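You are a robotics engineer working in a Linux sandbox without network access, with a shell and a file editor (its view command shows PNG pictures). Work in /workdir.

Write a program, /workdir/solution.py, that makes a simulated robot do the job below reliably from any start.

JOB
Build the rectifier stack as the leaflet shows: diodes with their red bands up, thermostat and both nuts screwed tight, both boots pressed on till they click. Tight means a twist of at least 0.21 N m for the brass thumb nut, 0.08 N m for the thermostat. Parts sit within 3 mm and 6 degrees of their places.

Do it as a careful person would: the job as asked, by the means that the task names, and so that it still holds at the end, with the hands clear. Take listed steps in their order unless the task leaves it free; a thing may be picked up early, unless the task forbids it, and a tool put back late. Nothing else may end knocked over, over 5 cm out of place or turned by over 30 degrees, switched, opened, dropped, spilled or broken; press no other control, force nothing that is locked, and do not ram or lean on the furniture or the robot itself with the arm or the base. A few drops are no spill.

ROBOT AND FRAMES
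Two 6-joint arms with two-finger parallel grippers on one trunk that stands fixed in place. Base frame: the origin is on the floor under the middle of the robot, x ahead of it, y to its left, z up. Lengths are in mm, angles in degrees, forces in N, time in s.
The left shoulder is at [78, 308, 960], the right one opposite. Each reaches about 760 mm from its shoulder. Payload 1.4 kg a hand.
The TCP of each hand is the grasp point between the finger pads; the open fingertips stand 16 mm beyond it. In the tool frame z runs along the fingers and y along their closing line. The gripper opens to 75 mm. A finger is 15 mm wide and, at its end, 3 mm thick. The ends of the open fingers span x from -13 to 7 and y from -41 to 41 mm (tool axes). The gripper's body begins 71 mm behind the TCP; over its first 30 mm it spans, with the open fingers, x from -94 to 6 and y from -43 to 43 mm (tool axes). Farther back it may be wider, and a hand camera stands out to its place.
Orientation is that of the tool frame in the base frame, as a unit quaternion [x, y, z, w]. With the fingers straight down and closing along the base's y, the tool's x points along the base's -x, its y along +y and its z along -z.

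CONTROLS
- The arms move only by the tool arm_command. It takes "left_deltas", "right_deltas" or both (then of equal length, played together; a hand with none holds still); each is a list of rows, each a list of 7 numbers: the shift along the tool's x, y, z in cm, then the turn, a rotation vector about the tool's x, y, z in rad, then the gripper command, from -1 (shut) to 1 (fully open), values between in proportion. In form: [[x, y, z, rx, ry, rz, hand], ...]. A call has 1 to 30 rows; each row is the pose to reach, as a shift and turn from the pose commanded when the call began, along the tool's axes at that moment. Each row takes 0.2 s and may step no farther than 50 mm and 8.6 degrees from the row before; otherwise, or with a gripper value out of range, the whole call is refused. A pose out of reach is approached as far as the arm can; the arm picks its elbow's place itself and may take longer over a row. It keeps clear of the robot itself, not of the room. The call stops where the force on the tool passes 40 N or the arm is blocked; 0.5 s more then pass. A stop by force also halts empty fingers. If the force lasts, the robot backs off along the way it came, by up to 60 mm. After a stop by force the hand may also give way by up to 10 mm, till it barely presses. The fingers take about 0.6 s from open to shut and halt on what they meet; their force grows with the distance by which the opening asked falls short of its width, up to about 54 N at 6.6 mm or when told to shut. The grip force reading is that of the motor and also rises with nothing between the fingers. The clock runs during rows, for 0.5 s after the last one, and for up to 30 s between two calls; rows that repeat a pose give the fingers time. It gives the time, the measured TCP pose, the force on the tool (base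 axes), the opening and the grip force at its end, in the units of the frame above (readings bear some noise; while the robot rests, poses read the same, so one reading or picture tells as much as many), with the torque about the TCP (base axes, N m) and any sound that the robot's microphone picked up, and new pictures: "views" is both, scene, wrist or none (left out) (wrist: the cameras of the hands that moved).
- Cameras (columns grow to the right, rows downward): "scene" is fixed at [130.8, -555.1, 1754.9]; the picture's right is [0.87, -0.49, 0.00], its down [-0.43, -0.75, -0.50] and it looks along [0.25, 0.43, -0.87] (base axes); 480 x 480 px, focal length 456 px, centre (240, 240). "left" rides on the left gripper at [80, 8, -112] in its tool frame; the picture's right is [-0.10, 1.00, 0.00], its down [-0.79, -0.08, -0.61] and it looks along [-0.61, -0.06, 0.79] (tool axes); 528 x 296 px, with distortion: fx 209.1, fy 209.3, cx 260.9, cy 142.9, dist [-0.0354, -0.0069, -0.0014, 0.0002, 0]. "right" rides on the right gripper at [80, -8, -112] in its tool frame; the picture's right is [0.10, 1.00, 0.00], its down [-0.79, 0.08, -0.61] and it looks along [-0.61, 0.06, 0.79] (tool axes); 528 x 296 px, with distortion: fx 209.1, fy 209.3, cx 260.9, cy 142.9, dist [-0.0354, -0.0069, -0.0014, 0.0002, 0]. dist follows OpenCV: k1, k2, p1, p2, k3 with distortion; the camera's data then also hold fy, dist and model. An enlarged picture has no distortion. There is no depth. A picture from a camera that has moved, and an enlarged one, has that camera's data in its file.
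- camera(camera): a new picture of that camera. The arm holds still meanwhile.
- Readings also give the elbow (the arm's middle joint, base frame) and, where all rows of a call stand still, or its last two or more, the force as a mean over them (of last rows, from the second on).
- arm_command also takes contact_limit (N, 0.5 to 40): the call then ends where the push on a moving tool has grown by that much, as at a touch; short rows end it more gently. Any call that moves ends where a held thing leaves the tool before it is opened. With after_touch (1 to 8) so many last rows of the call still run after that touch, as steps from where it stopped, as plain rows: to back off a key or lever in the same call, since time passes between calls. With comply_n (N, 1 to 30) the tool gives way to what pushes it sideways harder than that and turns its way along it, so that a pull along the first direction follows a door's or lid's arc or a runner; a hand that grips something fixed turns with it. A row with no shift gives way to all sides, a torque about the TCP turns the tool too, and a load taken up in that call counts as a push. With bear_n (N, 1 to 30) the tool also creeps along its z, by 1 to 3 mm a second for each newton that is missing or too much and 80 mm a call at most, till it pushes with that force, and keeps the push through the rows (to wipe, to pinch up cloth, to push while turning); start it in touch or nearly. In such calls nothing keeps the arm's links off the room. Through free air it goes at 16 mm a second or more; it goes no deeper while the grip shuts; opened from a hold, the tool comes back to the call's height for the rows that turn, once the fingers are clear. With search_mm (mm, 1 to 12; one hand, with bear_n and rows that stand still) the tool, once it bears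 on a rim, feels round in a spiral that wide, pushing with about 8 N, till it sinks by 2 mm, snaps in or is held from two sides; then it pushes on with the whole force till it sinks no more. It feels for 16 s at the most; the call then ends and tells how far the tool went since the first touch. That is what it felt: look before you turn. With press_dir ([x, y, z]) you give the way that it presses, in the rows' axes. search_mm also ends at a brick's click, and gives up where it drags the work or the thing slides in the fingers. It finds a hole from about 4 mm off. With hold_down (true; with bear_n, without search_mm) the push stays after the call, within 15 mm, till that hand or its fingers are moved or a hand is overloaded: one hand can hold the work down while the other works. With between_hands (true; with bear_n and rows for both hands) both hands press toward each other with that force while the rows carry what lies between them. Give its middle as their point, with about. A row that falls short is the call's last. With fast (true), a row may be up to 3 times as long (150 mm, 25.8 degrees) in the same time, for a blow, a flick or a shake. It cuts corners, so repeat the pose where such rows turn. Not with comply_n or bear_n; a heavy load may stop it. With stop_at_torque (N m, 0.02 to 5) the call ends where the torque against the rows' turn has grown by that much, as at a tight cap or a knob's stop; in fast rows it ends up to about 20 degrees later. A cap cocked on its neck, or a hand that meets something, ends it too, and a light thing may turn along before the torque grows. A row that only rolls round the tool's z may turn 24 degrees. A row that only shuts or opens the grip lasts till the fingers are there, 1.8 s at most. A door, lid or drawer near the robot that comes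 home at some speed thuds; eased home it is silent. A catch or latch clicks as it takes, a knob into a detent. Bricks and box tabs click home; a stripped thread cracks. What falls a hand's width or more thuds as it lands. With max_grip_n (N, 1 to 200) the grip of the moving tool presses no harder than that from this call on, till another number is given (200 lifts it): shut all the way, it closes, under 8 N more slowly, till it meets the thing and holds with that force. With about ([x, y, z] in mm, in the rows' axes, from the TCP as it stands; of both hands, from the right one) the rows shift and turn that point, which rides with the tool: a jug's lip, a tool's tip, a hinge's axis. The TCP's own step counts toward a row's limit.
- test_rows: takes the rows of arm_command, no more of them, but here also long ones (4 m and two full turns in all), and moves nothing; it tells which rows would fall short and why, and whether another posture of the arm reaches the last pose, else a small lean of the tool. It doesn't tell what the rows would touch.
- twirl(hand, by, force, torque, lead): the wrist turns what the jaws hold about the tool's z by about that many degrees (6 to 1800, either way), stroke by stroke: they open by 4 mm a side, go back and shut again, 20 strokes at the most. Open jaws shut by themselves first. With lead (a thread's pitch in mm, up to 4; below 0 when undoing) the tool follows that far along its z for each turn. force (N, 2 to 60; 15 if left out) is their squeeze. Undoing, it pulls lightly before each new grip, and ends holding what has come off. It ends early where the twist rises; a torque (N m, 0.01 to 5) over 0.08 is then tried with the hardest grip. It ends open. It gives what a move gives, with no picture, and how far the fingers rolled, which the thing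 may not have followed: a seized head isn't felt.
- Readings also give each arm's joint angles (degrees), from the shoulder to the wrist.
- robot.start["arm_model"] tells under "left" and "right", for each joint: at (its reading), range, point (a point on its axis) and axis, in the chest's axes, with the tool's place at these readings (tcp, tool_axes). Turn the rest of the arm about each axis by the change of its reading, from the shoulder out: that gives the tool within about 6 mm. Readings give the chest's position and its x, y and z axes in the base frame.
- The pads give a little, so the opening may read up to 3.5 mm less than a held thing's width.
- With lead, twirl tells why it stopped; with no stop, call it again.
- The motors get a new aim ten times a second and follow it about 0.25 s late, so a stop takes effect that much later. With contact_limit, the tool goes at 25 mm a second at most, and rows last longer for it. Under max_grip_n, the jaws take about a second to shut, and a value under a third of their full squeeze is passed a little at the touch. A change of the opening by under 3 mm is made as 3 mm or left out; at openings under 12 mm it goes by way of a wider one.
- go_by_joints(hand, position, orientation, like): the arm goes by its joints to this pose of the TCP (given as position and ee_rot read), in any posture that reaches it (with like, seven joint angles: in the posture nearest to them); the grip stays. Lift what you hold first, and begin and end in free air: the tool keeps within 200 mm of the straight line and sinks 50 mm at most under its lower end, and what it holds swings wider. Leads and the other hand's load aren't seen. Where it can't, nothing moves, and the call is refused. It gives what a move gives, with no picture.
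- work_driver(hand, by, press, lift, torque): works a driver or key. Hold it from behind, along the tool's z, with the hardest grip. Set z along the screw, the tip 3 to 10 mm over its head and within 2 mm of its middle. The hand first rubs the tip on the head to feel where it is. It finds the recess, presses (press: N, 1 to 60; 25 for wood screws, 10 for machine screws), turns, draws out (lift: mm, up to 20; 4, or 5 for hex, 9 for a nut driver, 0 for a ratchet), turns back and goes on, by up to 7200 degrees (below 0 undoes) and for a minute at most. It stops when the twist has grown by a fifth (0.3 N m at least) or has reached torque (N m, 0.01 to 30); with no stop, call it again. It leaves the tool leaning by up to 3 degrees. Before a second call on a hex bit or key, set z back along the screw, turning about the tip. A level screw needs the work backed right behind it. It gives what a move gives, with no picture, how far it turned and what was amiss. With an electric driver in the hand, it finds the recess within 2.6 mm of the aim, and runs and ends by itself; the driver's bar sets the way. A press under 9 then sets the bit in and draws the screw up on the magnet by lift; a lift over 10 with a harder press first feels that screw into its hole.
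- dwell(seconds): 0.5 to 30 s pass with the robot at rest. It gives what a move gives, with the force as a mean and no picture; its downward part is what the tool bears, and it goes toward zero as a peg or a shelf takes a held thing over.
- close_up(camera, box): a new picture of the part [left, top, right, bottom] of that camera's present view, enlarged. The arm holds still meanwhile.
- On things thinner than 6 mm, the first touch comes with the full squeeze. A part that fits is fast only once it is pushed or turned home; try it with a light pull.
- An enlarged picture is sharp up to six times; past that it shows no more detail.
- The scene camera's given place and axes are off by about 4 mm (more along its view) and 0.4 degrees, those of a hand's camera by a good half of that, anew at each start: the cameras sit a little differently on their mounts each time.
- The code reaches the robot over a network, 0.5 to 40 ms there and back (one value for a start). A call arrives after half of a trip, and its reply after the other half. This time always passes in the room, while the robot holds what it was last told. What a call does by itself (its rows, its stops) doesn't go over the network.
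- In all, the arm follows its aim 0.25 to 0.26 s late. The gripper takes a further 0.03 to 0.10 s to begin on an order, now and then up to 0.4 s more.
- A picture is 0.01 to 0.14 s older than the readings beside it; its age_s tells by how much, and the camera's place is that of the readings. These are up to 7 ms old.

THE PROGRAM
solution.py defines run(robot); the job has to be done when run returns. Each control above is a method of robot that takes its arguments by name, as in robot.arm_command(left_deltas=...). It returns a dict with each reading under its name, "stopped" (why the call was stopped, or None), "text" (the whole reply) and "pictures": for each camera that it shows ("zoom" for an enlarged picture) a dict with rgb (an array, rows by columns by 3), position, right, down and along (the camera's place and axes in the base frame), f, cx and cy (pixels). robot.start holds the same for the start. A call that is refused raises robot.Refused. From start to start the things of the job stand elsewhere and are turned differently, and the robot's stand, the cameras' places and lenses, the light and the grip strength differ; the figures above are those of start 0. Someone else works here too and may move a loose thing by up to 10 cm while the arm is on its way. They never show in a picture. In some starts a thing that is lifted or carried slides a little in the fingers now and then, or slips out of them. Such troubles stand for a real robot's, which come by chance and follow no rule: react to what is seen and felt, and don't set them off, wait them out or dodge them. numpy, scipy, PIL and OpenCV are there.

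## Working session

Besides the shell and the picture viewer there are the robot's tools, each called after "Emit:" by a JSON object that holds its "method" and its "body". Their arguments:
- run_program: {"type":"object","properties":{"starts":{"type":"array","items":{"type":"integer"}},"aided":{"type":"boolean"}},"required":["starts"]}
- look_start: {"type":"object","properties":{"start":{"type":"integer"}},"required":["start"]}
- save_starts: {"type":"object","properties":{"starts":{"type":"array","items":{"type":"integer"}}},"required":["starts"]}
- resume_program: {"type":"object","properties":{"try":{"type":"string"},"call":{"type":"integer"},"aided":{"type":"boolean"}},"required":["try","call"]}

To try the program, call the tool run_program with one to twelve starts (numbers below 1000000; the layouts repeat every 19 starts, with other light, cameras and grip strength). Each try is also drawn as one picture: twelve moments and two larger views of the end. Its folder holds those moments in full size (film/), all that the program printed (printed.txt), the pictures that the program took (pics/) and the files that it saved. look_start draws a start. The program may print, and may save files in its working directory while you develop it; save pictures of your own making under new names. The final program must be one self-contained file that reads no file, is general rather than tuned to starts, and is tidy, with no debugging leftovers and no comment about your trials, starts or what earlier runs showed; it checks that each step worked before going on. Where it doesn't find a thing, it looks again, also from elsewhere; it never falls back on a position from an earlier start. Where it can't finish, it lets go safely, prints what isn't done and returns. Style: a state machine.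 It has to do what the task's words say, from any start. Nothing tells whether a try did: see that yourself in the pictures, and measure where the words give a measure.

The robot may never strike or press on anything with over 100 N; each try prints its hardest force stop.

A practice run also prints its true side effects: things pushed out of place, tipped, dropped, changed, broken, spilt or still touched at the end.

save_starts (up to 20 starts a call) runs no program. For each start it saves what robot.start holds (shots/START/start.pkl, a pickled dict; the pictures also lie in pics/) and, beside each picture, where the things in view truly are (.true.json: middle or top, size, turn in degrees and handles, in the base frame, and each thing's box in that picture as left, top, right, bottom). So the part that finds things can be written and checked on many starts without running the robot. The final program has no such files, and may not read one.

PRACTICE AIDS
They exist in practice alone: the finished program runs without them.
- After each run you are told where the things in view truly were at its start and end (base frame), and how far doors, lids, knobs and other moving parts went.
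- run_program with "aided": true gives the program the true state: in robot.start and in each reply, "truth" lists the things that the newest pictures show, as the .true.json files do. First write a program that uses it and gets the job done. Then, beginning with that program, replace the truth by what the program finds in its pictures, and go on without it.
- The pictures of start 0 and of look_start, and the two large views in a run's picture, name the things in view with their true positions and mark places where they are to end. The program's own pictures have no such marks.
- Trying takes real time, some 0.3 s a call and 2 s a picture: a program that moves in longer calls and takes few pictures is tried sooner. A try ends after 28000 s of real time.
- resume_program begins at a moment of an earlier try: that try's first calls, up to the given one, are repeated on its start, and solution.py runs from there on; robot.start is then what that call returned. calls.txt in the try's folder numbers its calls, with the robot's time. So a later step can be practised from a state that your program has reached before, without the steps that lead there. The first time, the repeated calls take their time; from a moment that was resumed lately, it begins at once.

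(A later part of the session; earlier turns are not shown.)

```bash
cd /workdir/dev; cat parts.py hand.py calviews.py
```

```text
# --------------------------------------------------------------- the parts
# Each part's frame has its origin at the middle of its underside, z up as it is built in.

PLATE_Z = 45.0
STUD_X = 97.5
STUD_TOP = 110.0
PIN_Y = -53.5
TAB_X, POST_Y, POST_TOP = 56.5, -78.0, 20.0
DIODE_PITCH = 53.0
FIN_END = 66.0


def circle(r, z, n=8, x=0.0, y=0.0):
    a = (np.arange(n) + 0.5) * 2 * np.pi / n
    return np.c_[x + r * np.cos(a), y + r * np.sin(a), np.full(n, float(z))]


def grid(xs, ys, z):
    return np.array([(x, y, z) for x in xs for y in ys], float)


def base_shape():
    s = Shape().loop(rect(-120, 120, -70, 70), PLATE_Z).block(-120, 120, -70, 70, 0, PLATE_Z)
    s.lines += [((x, -70, 0), (x, 70, 0)) for x in (-120, 120)]
    for side in (-1, 1):
        s.drum(side * STUD_X, 0, 3.8, PLATE_Z, STUD_TOP - 1, rims=(0,)).ring(side * STUD_X, 0, STUD_TOP, 2.8)
        s.loop(rect(side * 88.3 - 10, side * 88.3 + 10, -63.3, -43.3), PLATE_Z)
    return s.drum(0, PIN_Y, 2.3, PLATE_Z, PLATE_Z + 8)


def strip_shape(half, thick):
    s = Shape().block(-113, 113, -half, half, 0, thick)
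    return s.ring(-STUD_X, 0, thick, 7.3).ring(STUD_X, 0, thick, 7.3)


def bar_shape(x):
    edge = [(-113, -25), (x - 15, -25), (x - 15, -92), (x + 15, -92), (x + 15, -25), (113, -25), (113, 25), (-113, 25)]
    s = strip_shape(25, 4).slab(edge, 0, 4).block(x - 15, x + 15, -92, -25, 0, 4)
    s.lines += [((x - 15, y, 4), (x + 15, y, 4)) for y in (-36, -56)]
    return s.drum(x, POST_Y, 4, 4, POST_TOP - 1, rims=(0,)).ring(x, POST_Y, POST_TOP, 3.1)


def locator_shape():
    s = strip_shape(27, 6).slab(rect(-113, 113, -27, 27), 0, 6)
    for k in (-1, 0, 1):
        s.ring(k * DIODE_PITCH, 0, 6, 21.4)
    return s


def cooler_shape():
    s = strip_shape(27, 9.8).slab(rect(-113, 113, -27, 27), 0, 9.8).block(-FIN_END, FIN_END, -27, 27, 9.8, 36)
    s.lines += [((x, y, 9.8), (x, y, 36)) for x in (-FIN_END, FIN_END) for y in (-27, 27)]
    s.lines += [((x, -27, z), (x, 27, z)) for x in (-FIN_END, FIN_END) for z in (9.8, 36)]
    return s


def tube_shape(radius, height, bore, bevel=0.25):
    return Shape().drum(0, 0, radius, bevel, height - bevel).ring(0, 0, height - bevel, bore).ring(0, 0, bevel, bore)


def diode_shape():
    return Shape().drum(0, 0, 21, 1.2, 19).ring(0, 0, 20, 16.3)


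def nut_shape():
    return Shape().drum(0, 0, 14.35, 4.2, 13.8).drum(0, 0, 9, 0, 4.2, rims=(0,)).ring(0, 0, 13.8, 4.35).ring(0, 0, 0, 4.35)


def boot_shape():
    return Shape().drum(0, 0, 9.5, 0, 20).drum(0, 0, 7, 20, 23, rims=(1,)).ring(0, 0, 0, 5.3)


def thermostat_shape():
    return Shape().drum(0, 0, 11, 9, 20).drum(0, 0, 10, 20, 21, rims=(1,)).drum(0, 0, 8.6, 0, 9, rims=(0,)).ring(0, 0, 0, 2.6)


class Look:
    """How a part shows from above in one way of lying: coloured marks, and a halo round them."""

    def __init__(self, marks, halo, rest=None, turns=1, tilt=1.0, lift=1.5):
        self.marks, self.halo = marks, np.asarray(halo, float)
        self.rest = np.eye(4) if rest is None else rest
        self.turns, self.tilt, self.lift = turns, tilt, lift


class Kind:
    """A sort of part. Long parts have no radius."""

    def __init__(self, name, count, shape, height, radius, looks):
        self.name, self.count, self.shape, self.height, self.radius, self.looks = name, count, shape, height, radius, looks


def raised(z):
    return pose(None, (0, 0, z))


def on_side(radius, height):
    """The pose of a round part that lies with its top toward x."""
    return pose(rot_y(np.pi / 2), (-height / 2, 0, radius))


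def strip_halo(z):
    return np.r_[grid((-95, -30, 0, 30, 95), (-39, 39), z), grid((-126, 126), (-14, 14), z)]


def bar_kind(name, x, band):
    marks = [('copper', grid(np.linspace(-105, 105, 7), (-17, 17), 14)), ('copper', grid((x - 8, x + 8), (-65, -86), 14)),
             (band, grid((x - 7, x + 7), (-42, -50), 14))]
    return Kind(name, 1, bar_shape(x), 4, None, [Look(marks, strip_halo(14), raised(9), 60, 7, 6)])


def boot_kind(colour):
    lying = Look([(colour, grid((-7, 0, 7), (-4, 4), 12))], circle(21, 9, 12), on_side(9.5, 23), 8)
    upright = Look([(colour, circle(4, 22, 6))], circle(19, 18, 12))
    return Kind(colour + ' boot', 1, boot_shape(), 23, 9.5, [lying, upright])


BASE = Kind('lower heat sink', 1, base_shape(), PLATE_Z, None, [Look(
    [('grey', grid(np.linspace(-105, 105, 6), (-25, 15, 55), PLATE_Z)), ('grey', grid((-50, -17, 17, 50), (-55,), PLATE_Z))],
    np.r_[grid((-90, -30, 30, 90), (-92, 92), PLATE_Z), grid((-142, 142), (-45, 0, 45), PLATE_Z)], None, 48)])
LOWER_BAR = bar_kind('lower bar', -TAB_X, 'blue')
UPPER_BAR = bar_kind('upper bar', TAB_X, 'red')
LOCATOR = Kind('locator', 1, locator_shape(), 6, None, [Look(
    [('red', grid((-106, -84, -27, 27, 84, 106), (-19, 19), 18))], strip_halo(18), raised(12), 60, 3, 5)])
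COOLER = Kind('upper heat sink', 1, cooler_shape(), 36, None, [Look(
    [('black', grid((-55, -18, 18, 55), (-18, 0, 18), 30)), ('black', grid((-106, -84, 84, 106), (-17, 17), 8))],
    np.r_[grid((-45, 0, 45), (-62, 62), 18), grid((-100, 100), (-41, 41), 8), grid((-127, 127), (-14, 14), 8)], None, 60)])
DIODE = Kind('diode', 3, diode_shape(), 20, 21, [Look(
    [('red', circle(18, 20, 12)), ('pale', circle(8, 20))], circle(33, 20, 12))])
SLEEVE = Kind('sleeve', 2, tube_shape(7, 36, 4.4), 36, 7, [
    Look([('white', circle(5.4, 36)), ('pale', np.r_[circle(2, 14, 3), circle(2, 26, 3)])], circle(15, 36, 12)),
    Look([('white', grid((-13, -4, 4, 13), (-2, 2), 12))], np.r_[grid((-12, 0, 12), (-14, 14), 8), grid((-26, 26), (0,), 8)],
         on_side(7, 36), 16)])
COLLAR = Kind('collar', 2, tube_shape(14, 8, 4.5), 8, 14, [Look([('purple', circle(9.5, 8))], circle(23, 8, 12))])
WASHER = Kind('washer', 2, tube_shape(12, 3, 5.1, 0), 3, 12, [Look(
    [('slate', circle(8.5, 14))], circle(19, 14, 12), raised(12), 1, 2, 6)])
NUT = Kind('nut', 2, nut_shape(), 14, 14.5, [Look([('brass', circle(9.5, 14))], circle(24, 14, 12))])
THERMOSTAT = Kind('thermostat', 1, thermostat_shape(), 20, 11, [
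    Look([('orange', grid((2, 7), (-6, 0, 6), 14))], circle(24, 10, 12), on_side(11, 20), 12, 6),
    Look([('orange', circle(7, 18))], circle(21, 18, 12))])
WASHER_REST = Kind('washer rest', 1, Shape().block(-45, 45, -16, 16, 0, 4).block(-32, -19, -21, 21, 0, 11).block(19, 32, -21, 21, 0, 11),
                   11, None, [])
BLUE_BOOT, RED_BOOT = boot_kind('blue'), boot_kind('red')
LOOSE_KINDS = (LOWER_BAR, UPPER_BAR, LOCATOR, COOLER, DIODE, COLLAR, NUT, THERMOSTAT, BLUE_BOOT, RED_BOOT, WASHER, SLEEVE)

# ---------------------------------------------------------------- the hand

FULL_GAP = 75.0
PLATFORM = Shape().block(-400, 160, -445, 445, 795, 865)


def camera_mount(hand):
    """The pose that the hand's camera is built to have in the tool frame."""
    s = SIDE[hand]
    along = unit([-0.609, -0.0596 * s, 0.7908])
    right = unit(np.cross([-0.787, -0.0772 * s, -0.612], along))
    return pose(np.c_[right, np.cross(along, right), along], (79.6, 7.85 * s, -111.7 + 0.5 * s))


def hand_hulls(gap):
    """Convex pieces of the gripper (tool frame) for an opening."""
    profile = ((16.0, -5.5, 2.5), (-13.0, -34.0, 8.0), (-36.0, -56.0, 18.0), (-58.0, -78.0, 27.0))
    hulls = []
    for s in (-1, 1):
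        cuts = [[(x, s * (gap / 2 + y), z) for x in (7.0, back) for y in (0, thick)] for z, back, thick in profile]
        hulls += [a + b for a, b in zip(cuts, cuts[1:])]
        hulls.append([(x, s * (gap / 2 + y), z) for x in (7, -94) for y in (-50, 27) for z in (-57, -72)])
    hulls.append([(x, y, z) for x in (7, -94) for y in (-48, 48) for z in (-68, -102)])
    return [np.array(h, float) for h in hulls]


def hand_balls(hand, gap):
    """Balls (x, y, z, radius; tool frame) that fill the fingers, the gripper, its camera and the wrist."""
    balls = []
    for s in (-1, 1):
        for z, r in ((14.5, 1.5), (11, 1.8), (7, 2.1), (2, 2.5), (-4, 3.1), (-11, 3.8), (-20, 5.4), (-32, 8), (-48, 11.5)):
            front, back = 6.5 - r, z - 21.5 + 1.4 * r
            for x in np.linspace(back, front, int(np.ceil((front - back) / (3.5 * r))) + 1):
                balls.append((x, s * (gap / 2 + r), z, r))
        balls += [(x, s * (gap / 2 + 17), -64, 10) for x in (-3, -25, -47, -69, -85)]
    balls += [(x, y, -86, 20) for x in (-14, -44, -74) for y in (-26, 0, 26)]
    balls += [(-44, 0, -125, 34), (-44, 0, -172, 48)]
    balls += [(x, 8 * SIDE[hand], -116, r) for x, r in ((10, 7), (32, 7), (54, 7), (83, 20))]
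    return np.array(balls, float)


def body_room(read, opening):
    """How much nearer to its own platform the robot would let the hand come, at poses as the motors read them."""
    half = opening / 2
    balls = np.array([(x, y, z, 17) for x in (-73, -4) for y in (-half - 28, half + 28) for z in (-46, -64)]
                     + [(85, 0, -126, 24), (-44, 0, -188, 32), (0, -half - 5, 16, 16), (0, half + 5, 16, 16)])
    return (PLATFORM.distance(apply_all(read, balls[:, :3])) - balls[:, 3]).min(-1)


def hand_mask(view, tool, gap, grow):
    """The pixels that the gripper hides; `tool` is its pose in the view's frame."""
    mask = np.zeros((view.height, view.width), np.uint8)
    for hull in hand_hulls(gap):
        px = view.project(apply(tool, hull))[0]
        cv2.fillConvexPoly(mask, cv2.convexHull(np.clip(px, -4000, 4000).round().astype(np.int32)), 1)
    k = 2 * int(np.ceil(grow * view.f / 140)) + 1
    return cv2.dilate(mask, cv2.getStructuringElement(cv2.MORPH_ELLIPSE, (k, k))) > 0


# ------------------------------------------------------------- calibration


class ArmModel:
    """Where the camera and the fingers truly are for a pose that the motors read.

    The unknowns are six joint offsets, the sag of four joints under their load,
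    the pose of the arm's foot and the pose of the camera on its mount.
    """

    USUAL = np.r_[np.zeros(6), 0.04, 0.05, 0.35, 0.8, 0, 0, 0, 0, -0.9, 0, np.zeros(6)]
    DOUBT = np.r_[0.8, 0.8, 0.8, 2.2, 2, 2.2, 0.05, 0.2, 0.4, 0.3, 5, 4, 4, 0.5, 0.7, 0.5, 2.5, 2.5, 3, 0.25, 0.25, 0.25]
    MASSES = np.array([0.0, 1.4, 1.0, 0.47, 0.4, 0.9])

    def __init__(self, hand):
        self.hand = hand
        self.x = self.USUAL.copy()
        self.mount = camera_mount(hand)
        self.fingers = inv(self.mount)

    def loads(self, q):
        """Gravity's torque on each joint (N m)."""
        p, axes, T = map(np.array, arm_chain(self.hand, q))
        middles = np.array([p[1], (p[1] + p[2]) / 2, (p[2] + p[3]) / 2, p[4], p[5], apply(T, [-44, 0, -90])])
        mass = np.cumsum(self.MASSES[::-1])[::-1, None]
        lever = np.cumsum((self.MASSES[:, None] * middles)[::-1], 0)[::-1] - mass * p
        return 0.00981 * (axes[:, 1] * lever[:, 0] - axes[:, 0] * lever[:, 1])

    def bend(self, q):
        return np.radians(self.x[:6] + np.r_[0, self.x[6:10], 0] * self.loads(q))

    def foot(self):
        return twist(np.eye(4), np.r_[self.x[10:13], np.radians(self.x[13:16])], arm_base(self.hand))

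    def lens(self):
        return self.mount @ pose(rot(np.radians(self.x[19:22])), self.x[16:19])

    def camera(self, read):
        """The true pose of the camera for a tool pose as read."""
        q = solve_arm(self.hand, read)[0]
        return self.foot() @ arm_chain(self.hand, q + self.bend(q))[2] @ self.lens()

    def tool(self, read):
        return self.camera(read) @ self.fingers

    def flange(self, tool):
        """The poses to solve the arm for, to have the fingers truly at `tool`."""
        return inv(self.foot()) @ tool @ inv(self.lens() @ self.fingers)

    def command(self, tool):
        """The pose to command, to have the fingers truly at `tool`."""
        q = solve_arm(self.hand, self.flange(tool))[0]
        return arm_chain(self.hand, q - self.bend(q - self.bend(q)))[2]

    def slack(self, tool, opening=FULL_GAP):
        """Room left to the limits of the arm and to the robot's body at true tool poses (mm or degrees)."""
        q, spare = solve_arm(self.hand, self.flange(tool))
        q = q - np.radians(self.x[:6])
        q_room = np.degrees(np.minimum(q - JOINT_LOW, JOINT_HIGH - q))
        elbow = np.degrees(q[..., 2] - FOREARM_BEND) + min(self.x[2], 0) - 6
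        body = body_room(arm_chain(self.hand, q)[2], opening) - 3
        return np.min([elbow, q_room.min(-1), np.where(spare > 0, np.inf, spare - 6), body], 0)

    def sensitivity(self, read, point):
        """How a point that rides with the camera shifts and turns with each unknown."""
        q = solve_arm(self.hand, read)[0]
        p, axes, T = map(np.array, arm_chain(self.hand, q + self.bend(q)))
        camera = T @ self.lens()

        def turns(axis, origin):
            return np.radians(np.c_[np.cross(axis, point - origin), axis])

        joints = turns(axes, p)
        return np.vstack([joints, (joints * self.loads(q)[:, None])[1:5],
                          np.eye(3, 6), turns(np.eye(3), arm_base(self.hand)),
                          np.c_[camera[:3, :3].T, np.zeros((3, 3))], turns(camera[:3, :3].T, camera[:3, 3])]).T


class Calibration:
    """Estimates both arms' models, and the base's pose, from pictures of the base."""

    NOISE = np.diag(np.r_[[0.6] * 3, np.radians([0.13] * 3)] ** 2)

    def __init__(self, models, base):
        self.models, self.base, self.sightings = models, base, []
        self.n = len(ArmModel.USUAL)
        self.prior = np.diag(1 / np.r_[ArmModel.DOUBT, ArmModel.DOUBT, 60, 60, 0.3] ** 2)
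        self.cov = np.linalg.inv(self.prior)

    def top(self):
        return apply(self.base, [0, 0, PLATE_Z])

    def slope(self, hand, read):
        """How the base's pose as seen, less its pose as assumed, changes with each unknown."""
        J = np.zeros((6, 2 * self.n + 3))
        first = self.n * list(SIDE).index(hand)
        J[:, first:first + self.n] = self.models[hand].sensitivity(read, self.top())
        J[[0, 1, 5], [-3, -2, -1]] = -1
        return J

    def doubt(self, hand, read):
        """Standard deviations (mm, degrees) of where a picture from that pose will show the base."""
        J = self.slope(hand, read)
        return np.sqrt(np.diag(J @ self.cov @ J.T + self.NOISE)) * np.repeat([1, 180 / np.pi], 3)

    def gain(self, hand, read, noise):
        J = self.slope(hand, read)
        return np.linalg.slogdet(np.eye(6) + np.linalg.solve(noise + self.NOISE, J @ self.cov @ J.T))[1]

    def add(self, hand, view, fit):
        self.sightings.append((hand, view.read, inv(view.T) @ fit.T, 4 * fit.cov + self.NOISE))
        for _ in range(3):
            self.improve()

    def improve(self):
        H = self.prior.copy()
        g = self.prior @ np.concatenate([m.USUAL - m.x for m in self.models.values()] + [np.zeros(3)])
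        for hand, read, seen, cov in self.sightings:
            T = self.models[hand].camera(read) @ seen
            error = np.r_[apply(T, [0, 0, PLATE_Z]) - self.top(), rotvec(T[:3, :3] @ self.base[:3, :3].T)]
            W = np.linalg.inv(cov)
            W = W / max(1.0, error @ W @ error / 25) ** (0.5 if len(self.sightings) < 6 else 1.0)
            J = self.slope(hand, read)
            H += J.T @ W @ J
            g -= J.T @ W @ error
        self.cov = np.linalg.inv(H)
        step = self.cov @ g
        for k, model in enumerate(self.models.values()):
            model.x = model.x + step[k * self.n:(k + 1) * self.n]
        self.base = twist(self.base, np.array([step[-3], step[-2], 0, 0, 0, step[-1]]), self.top())


def finger_shape(gap):
    """The outline of both fingertips as the hand's camera sees it (tool frame)."""
    outer = ((6.5, 2.4, 15.6), (6.5, 2.95, 13.5), (6.5, 4.68, 4), (6.5, 6.42, -6), (6.5, 8.1, -14))
    back = ((5, -0.19, 16), (-5.5, -0.15, 16), (-13, -0.12, 8.5), (-25, 0.35, -4))
    end = ((6.5, 0.2, 15.15), (6.5, 1.0, 15.9), (6.5, 1.9, 16))
    shape = Shape()
    for s in (-1, 1):
        for chain in (outer, back, end):
            pts = [(x, s * (gap / 2 + y), z) for x, y, z in chain]
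            shape.lines += list(zip(pts, pts[1:]))
    return shape


def base_view_poses(arm, base, rng):
    """Tool poses, well above everything, from which the camera sees most of the base's top."""
    top = apply(base, [0, 0, PLATE_Z])
    marks = apply(base, [(x, y, PLATE_Z) for x in np.linspace(-120, 120, 7) for y in (-70, -25, 25, 70)])
    bearing = np.arctan2(*(top - arm_base(arm.hand))[1::-1])
    found = []
    for _ in range(2500):
        R = tool_rot(bearing + rng.uniform(-1.9, 1.9), rng.uniform(-0.45, 0.9), rng.uniform(-0.5, 0.5))
        ray = R @ arm.model.mount[:3, :3] @ unit([rng.uniform(-0.45, 0.45), rng.uniform(-0.42, -0.2), 1])
        distance = rng.uniform(230, 480)
        T = pose(R, top - distance * ray - R @ arm.model.mount[:3, 3])
        x, y, z = T[:3, 3]
        if z < 895 or ray[2] > -0.5 or not 230 < x < 600 or y * arm.side < -160 or arm.model.slack(T) < 8:
            continue
        if apply(T, arm.model.mount[:3, 3])[2] < 950:
            continue
        c = apply(inv(T @ arm.model.mount), marks)
        u, v = c[:, 0] / c[:, 2], c[:, 1] / c[:, 2]
        seen = (np.abs(u) < 1.0) & (v > -0.6) & (v < 0.25) & (np.abs(u) > 0.6 * (v + 0.2))
        if seen.mean() > 0.85:
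            blur = distance / 300 / -ray[2]
            found.append((T, np.diag((blur * np.r_[[0.4] * 3, np.radians([0.15] * 3)]) ** 2)))
        if len(found) == 90:
            break
    return found
```

```bash
cd /workdir/dev; cat fit.py
```

```text
# ------------------------------------------------------------------ shapes


class Shape:
    """Sharp edges and solids of a rigid thing, in its own frame (z up)."""

    def __init__(self):
        self.lines, self.rings, self.cones, self.boxes, self.drums = [], [], [], [], []

    def loop(self, corners, z):
        pts = [(x, y, z) for x, y in corners]
        self.lines += list(zip(pts, pts[1:] + pts[:1]))
        return self

    def slab(self, corners, z0, z1):
        return self.loop(corners, z0).loop(corners, z1)

    def block(self, x0, x1, y0, y1, z0, z1):
        self.boxes.append((x0, y0, z0, x1, y1, z1))
        return self

    def ring(self, x, y, z, r):
        self.rings.append((x, y, z, r))
        return self

    def drum(self, x, y, r, z0, z1, rims=(0, 1)):
        self.drums.append((x, y, r, z0, z1))
        self.cones.append((x, y, r, z0, z1))
        for k in rims:
            self.ring(x, y, (z0, z1)[k], r)
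        return self

    def add(self, other, x=0.0, y=0.0, z=0.0, edges=True):
        d = np.array([x, y, z])
        if edges:
            self.lines += [(d + a, d + b) for a, b in other.lines]
            self.rings += [(a + x, b + y, c + z, r) for a, b, c, r in other.rings]
            self.cones += [(a + x, b + y, r, c + z, e + z) for a, b, r, c, e in other.cones]
        self.drums += [(a + x, b + y, r, c + z, e + z) for a, b, r, c, e in other.drums]
        self.boxes += [tuple(np.add(b, np.tile(d, 2))) for b in other.boxes]
        return self

    def outline(self, eye, step):
        """Points and directions of the edges that an eye at `eye` could see."""
        lines = list(self.lines)
        for x, y, r, z0, z1 in self.cones:
            dx, dy = eye[0] - x, eye[1] - y
            dist = np.hypot(dx, dy)
            if dist > 1.05 * r:
                for side in (-1, 1):
                    a = np.arctan2(dy, dx) + side * np.arccos(r / dist)
                    u, v = x + r * np.cos(a), y + r * np.sin(a)
                    lines.append(((u, v, z0), (u, v, z1)))
        pts, dirs = [], []
        for a, b in lines:
            a, d = np.asarray(a, float), np.subtract(b, a)
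            length = np.linalg.norm(d)
            n = int(np.clip(length / step, 2, 40))
            pts.append(a + np.outer((np.arange(n) + 0.5) / n, d))
            dirs.append(np.tile(d / length, (n, 1)))
        for x, y, z, r in self.rings:
            n = int(np.clip(2 * np.pi * r / step, 12, 64))
            a = np.arange(n) * 2 * np.pi / n
            pts.append(np.c_[x + r * np.cos(a), y + r * np.sin(a), np.full(n, z)])
            dirs.append(np.c_[-np.sin(a), np.cos(a), np.zeros(n)])
        pts, dirs = np.vstack(pts), np.vstack(dirs)
        seen = ~self.hides(eye, pts, -0.25)
        return pts[seen], dirs[seen]

    def hides(self, eye, pts, grow=0.0):
        """Which of the points lie behind one of the solids, each grown by `grow`."""
        d = pts - eye
        d = np.where(np.abs(d) < 1e-9, 1e-9, d)
        behind = np.zeros(len(pts), bool)
        for box in self.boxes:
            t0 = (np.array(box[:3]) - grow - eye) / d
            t1 = (np.array(box[3:]) + grow - eye) / d
            near, far = np.minimum(t0, t1).max(1), np.maximum(t0, t1).min(1)
            behind |= (near < far) & (near < 1) & (far > 0)
        flat = d[:, 0] ** 2 + d[:, 1] ** 2
        for x, y, r, z0, z1 in self.drums:
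            ex, ey = eye[0] - x, eye[1] - y
            mid = -(ex * d[:, 0] + ey * d[:, 1]) / flat
            gap = mid ** 2 - (ex * ex + ey * ey - (r + grow) ** 2) / flat
            half = np.sqrt(np.maximum(gap, 0))
            t0, t1 = (z0 - grow - eye[2]) / d[:, 2], (z1 + grow - eye[2]) / d[:, 2]
            near = np.maximum(mid - half, np.minimum(t0, t1))
            far = np.minimum(mid + half, np.maximum(t0, t1))
            behind |= (gap > 0) & (near < far) & (near < 1) & (far > 0)
        return behind

    def hulls(self):
        """The corners of each solid."""
        boxes = [[(x, y, z) for x in b[0::3] for y in b[1::3] for z in b[2::3]] for b in self.boxes]
        drums = [np.r_[circle(r, z0, 10, x, y), circle(r, z1, 10, x, y)] for x, y, r, z0, z1 in self.drums]
        return [np.array(hull, float) for hull in boxes + drums]

    def distance(self, pts):
        """How far points are from the nearest solid; negative inside."""
        nearest = np.full(pts.shape[:-1], np.inf)
        for box in np.array(self.boxes).reshape(-1, 2, 3):
            out = np.maximum(box[0] - pts, pts - box[1])
            nearest = np.minimum(nearest, np.linalg.norm(np.maximum(out, 0), axis=-1) + np.minimum(out.max(-1), 0))
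        for x, y, r, z0, z1 in self.drums:
            side = np.hypot(pts[..., 0] - x, pts[..., 1] - y) - r
            end = np.maximum(z0 - pts[..., 2], pts[..., 2] - z1)
            nearest = np.minimum(nearest, np.hypot(np.maximum(side, 0), np.maximum(end, 0)) + np.minimum(np.maximum(side, end), 0))
        return nearest


def rect(x0, x1, y0, y1):
    return [(x0, y0), (x1, y0), (x1, y1), (x0, y1)]


# ---------------------------------------------------------------- pictures


class View:
    """An undistorted picture with the pose that its camera is taken to have."""

    def __init__(self, picture, T):
        self.rgb = np.ascontiguousarray(picture['rgb'])
        self.smooth = cv2.GaussianBlur(self.rgb.astype(np.float32), (0, 0), 0.7)
        self.f = float(picture['f'])
        self.centre = np.array([picture['cx'], picture['cy']], float) - 0.5
        self.height, self.width = self.rgb.shape[:2]
        self.T = T
        self.blocked = np.zeros((self.height, self.width), bool)
        self.colours = {}
        self._tensor = None

    @property
    def eye(self):
        return self.T[:3, 3]

    def project(self, pts):
        """Pixels and depths of points."""
        c = (np.asarray(pts, float) - self.eye) @ self.T[:3, :3]
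        depth = c[..., 2]
        return self.centre + self.f * c[..., :2] / np.maximum(depth, 1.0)[..., None], depth

    def rays(self, px):
        xy = (np.asarray(px, float) - self.centre) / self.f
        return np.concatenate([xy, np.ones(xy.shape[:-1] + (1,))], -1) @ self.T[:3, :3].T

    def on_plane(self, px, z):
        ray = self.rays(px)
        return self.eye + ray * ((z - self.eye[2]) / np.minimum(ray[..., 2], -1e-3))[..., None]

    def shows(self, pts, margin=3):
        px, depth = self.project(pts)
        ok = (depth > 30) & (px > margin).all(-1) & (px < (self.width - 1 - margin, self.height - 1 - margin)).all(-1)
        at = np.where(ok[..., None], px, 0).round().astype(int)
        return ok & ~self.blocked[at[..., 1], at[..., 0]]

    def sample(self, px, image=None):
        px = np.asarray(px, np.float32)
        grid = px.reshape(-1, px.shape[-2], 2) if px.ndim > 2 else px.reshape(1, -1, 2)
        out = cv2.remap(self.smooth if image is None else image, grid, None, cv2.INTER_LINEAR,
                        borderMode=cv2.BORDER_REPLICATE)
        return out.reshape(px.shape[:-1] + out.shape[2:])

    def edge_maps(self):
        """Saturated edge strength across each of twelve directions."""
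        if self._tensor is None:
            img = cv2.GaussianBlur(self.smooth, (0, 0), 0.9)
            img = img / np.sqrt(img.mean(2, keepdims=True) / 160 + 0.2)
            gx, gy = (cv2.Sobel(img, cv2.CV_32F, *o, scale=0.125) for o in ((1, 0), (0, 1)))
            xx, xy, yy = (gx * gx).sum(2), (gx * gy).sum(2), (gy * gy).sum(2)
            maps = []
            for a in np.arange(12) * np.pi / 12:
                c, s = float(np.cos(a)), float(np.sin(a))
                across = c * c * xx + 2 * c * s * xy + s * s * yy
                g = np.maximum(across - 3 * (xx + yy - across), 0)
                maps.append(np.where(self.blocked, 0.15, g / (g + 30)).astype(np.float32))
            self._tensor = maps
        return self._tensor


# ------------------------------------------------ fitting shapes to pictures


def hidden(view, pts, others):
    """Which points lie behind one of the other shapes, given as (shape, pose)."""
    behind = np.zeros(len(pts), bool)
    for shape, T in others:
        back = inv(T)
        behind |= shape.hides(apply(back, view.eye), apply(back, pts), 1.0)
    return behind


def visible_edges(view, shape, T, others=(), spacing=5.0):
    """Edge points of a shape at pose T that the view shows, with their pixels and normals."""
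    shape = shape[view] if isinstance(shape, dict) else shape
    eye = apply(inv(T), view.eye)
    step = spacing * max(np.linalg.norm(eye), 100.0) / view.f
    pts, dirs = shape.outline(eye, step)
    pts, dirs = apply(T, pts), dirs @ T[:3, :3].T
    ok = view.shows(pts) & ~hidden(view, pts, others)
    pts, dirs = pts[ok], dirs[ok]
    px = view.project(pts)[0]
    along = view.project(pts + 0.1 * dirs)[0] - px
    along /= np.linalg.norm(along, axis=1, keepdims=True) + 1e-9
    return pts, px, np.c_[along[:, 1], -along[:, 0]]


def find_edges(view, px, normal, reach):
    """Offset along each normal to the best colour step, and how clear that step is."""
    s = np.arange(-reach - 1.5, reach + 1.51, 0.5)
    line = px[:, None] + s[None, :, None] * normal[:, None]
    along = np.c_[-normal[:, 1], normal[:, 0]][:, None]
    profile = sum(view.sample(line + k * along) for k in (-1.6, 0, 1.6)) / 3
    slope = np.linalg.norm(profile[:, 4:] - profile[:, :-4], axis=2) / 2
    level = np.sqrt(profile[:, 2:-2].mean(2) / 160 + 0.2)
    s = s[2:-2]
    peak = np.zeros_like(slope, bool)
    peak[:, 1:-1] = (slope[:, 1:-1] >= slope[:, :-2]) & (slope[:, 1:-1] > slope[:, 2:])
    g = (slope / level) ** 2
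    clear = g / (g + 40)
    merit = np.where(peak, clear * g ** 0.1 * np.exp(-0.8 * (s / reach) ** 2), 0)
    k = np.clip(merit.argmax(1), 1, len(s) - 2)
    rows = np.arange(len(px))
    a, b, c = slope[rows, k - 1], slope[rows, k], slope[rows, k + 1]
    nudge = np.clip(0.25 * (a - c) / np.minimum(a - 2 * b + c, -1e-6), -0.25, 0.25)
    return s[k] + nudge, np.where(merit.max(1) > 0, clear[rows, k], 0)


def twist(T, move, pivot):
    """T after a shift move[:3] and a turn move[3:] about the pivot, both in base axes."""
    R = rot(move[3:])
    return pose(R, pivot + move[:3] - R @ pivot) @ T


class Fit:
    """A fitted pose, the share of edge points that agree with it, and its spread."""

    def __init__(self, T, share=0.0, count=0, cov=None, pivot=None, cost=0.0):
        self.T, self.share, self.count, self.cov, self.pivot, self.cost = T, share, count, cov, pivot, cost

    @property
    def merit(self):
        return self.share - 0.006 * self.cost

    def spread(self, point):
        """Standard deviations (x, y, z) of where the fit puts a point."""
        if self.cov is None:
            return np.full(3, np.inf)
        J = np.c_[np.eye(3), np.cross(np.eye(3), point - self.pivot).T]
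        return np.sqrt(np.diag(J @ self.cov @ J.T))


def refine(views, shape, guess, sigma, pivot, others=(), start=None, reaches=(5, 3.5, 2.5, 2, 2)):
    """Robust least-squares fit of a shape's edges; sigma holds the doubt in the guess (mm, degrees)."""
    prior = np.diag(1 / (np.asarray(sigma, float) * np.repeat([1, np.pi / 180], 3)) ** 2)
    move = np.zeros(6) if start is None else start.copy()
    for reach in reaches:
        T = twist(guess, move, pivot)
        rows, offsets, clears = [], [], []
        for view in views:
            pts, px, normal = visible_edges(view, shape, T, others)
            if len(pts) < 3:
                continue
            offset, clear = find_edges(view, px, normal, reach)
            depth = view.project(pts)[1]
            across = np.c_[normal, -(normal * (px - view.centre)).sum(1) / view.f] * (view.f / depth)[:, None]
            across = across @ view.T[:3, :3].T
            rows.append(np.c_[across, np.cross(pts - pivot - move[:3], across)])
            offsets.append(offset)
            clears.append(clear)
        if sum(map(len, rows)) < 10:
            return Fit(T)
        J, offset, clear = np.vstack(rows), np.concatenate(offsets), np.concatenate(clears)
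        step = np.zeros(6)
        for scale in (reach / 2, reach / 3, reach / 4, reach / 5):
            w = clear / (1 + ((offset - J @ step) / scale) ** 2) ** 2 / 0.6 ** 2
            H = J.T @ (w[:, None] * J) + prior
            step = np.linalg.solve(H, J.T @ (w * offset) - prior @ move)
        move += step
    agree = clear * np.exp(-0.5 * ((offset - J @ step) / 0.7) ** 2)
    return Fit(twist(guess, move, pivot), agree.mean(), len(agree), np.linalg.inv(H), pivot,
               min(move @ prior @ move, 60.0))


def best_shifts(view, shape, T, others, reach, count):
    """The shifts in the picture (pixels) at which the shape's edges match best."""
    pts, px, normal = visible_edges(view, shape, T, others)
    if len(pts) < 10:
        return [], None
    keep = np.linspace(0, len(pts) - 1, min(len(pts), 260)).astype(int)
    maps = [np.pad(m, reach, constant_values=0.1) for m in view.edge_maps()]
    bins = (np.arctan2(normal[keep, 1], normal[keep, 0]) * 12 / np.pi).round().astype(int) % 12
    total = np.zeros((2 * reach + 1,) * 2, np.float32)
    for (u, v), k in zip(px[keep].round().astype(int), bins):
        total += maps[k][v:v + 2 * reach + 1, u:u + 2 * reach + 1]
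    total /= len(keep)
    tops = np.argwhere(total >= cv2.dilate(total, np.ones((7, 7), np.uint8)))
    tops = tops[np.argsort(-total[tops[:, 0], tops[:, 1]])[:count]]
    return [(total[v, u], np.array([u, v]) - reach) for v, u in tops], pts.mean(0)


def locate(views, shape, guess, sigma, pivot=None, others=(), reach=25, turns=(0,), tries=3):
    """Search `reach` pixels around the guess, at each of the turns about the vertical, then refine."""
    view = views[0]
    pivot = guess[:3, 3] if pivot is None else pivot
    doubt = np.diag((np.asarray(sigma, float) * np.repeat([1, np.pi / 180], 3)) ** 2)
    starts = []
    for turn in np.radians(turns):
        base = np.r_[np.cross(turn * UP, pivot - guess[:3, 3]), turn * UP]
        shifts, middle = best_shifts(view, shape, twist(guess, base, pivot), others, int(reach), tries)
        for score, shift in shifts:
            at = view.project(middle)[0]
            basis = np.r_[np.eye(3), np.cross(np.eye(3), middle - pivot)]
            J = ((view.project(middle + 0.01 * basis)[0] - at) / 0.01).T
            starts.append((score, base + doubt @ J.T @ np.linalg.solve(J @ doubt @ J.T + 0.01 * np.eye(2), shift)))
    starts = [s for _, s in sorted(starts, key=lambda s: -s[0])[:tries]] + [np.zeros(6)]
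    fits = [refine(views, shape, guess, sigma, pivot, others, s, (8, 6, 4, 3, 2.5, 2, 2)) for s in starts]
    return max(fits, key=lambda f: f.merit)
```

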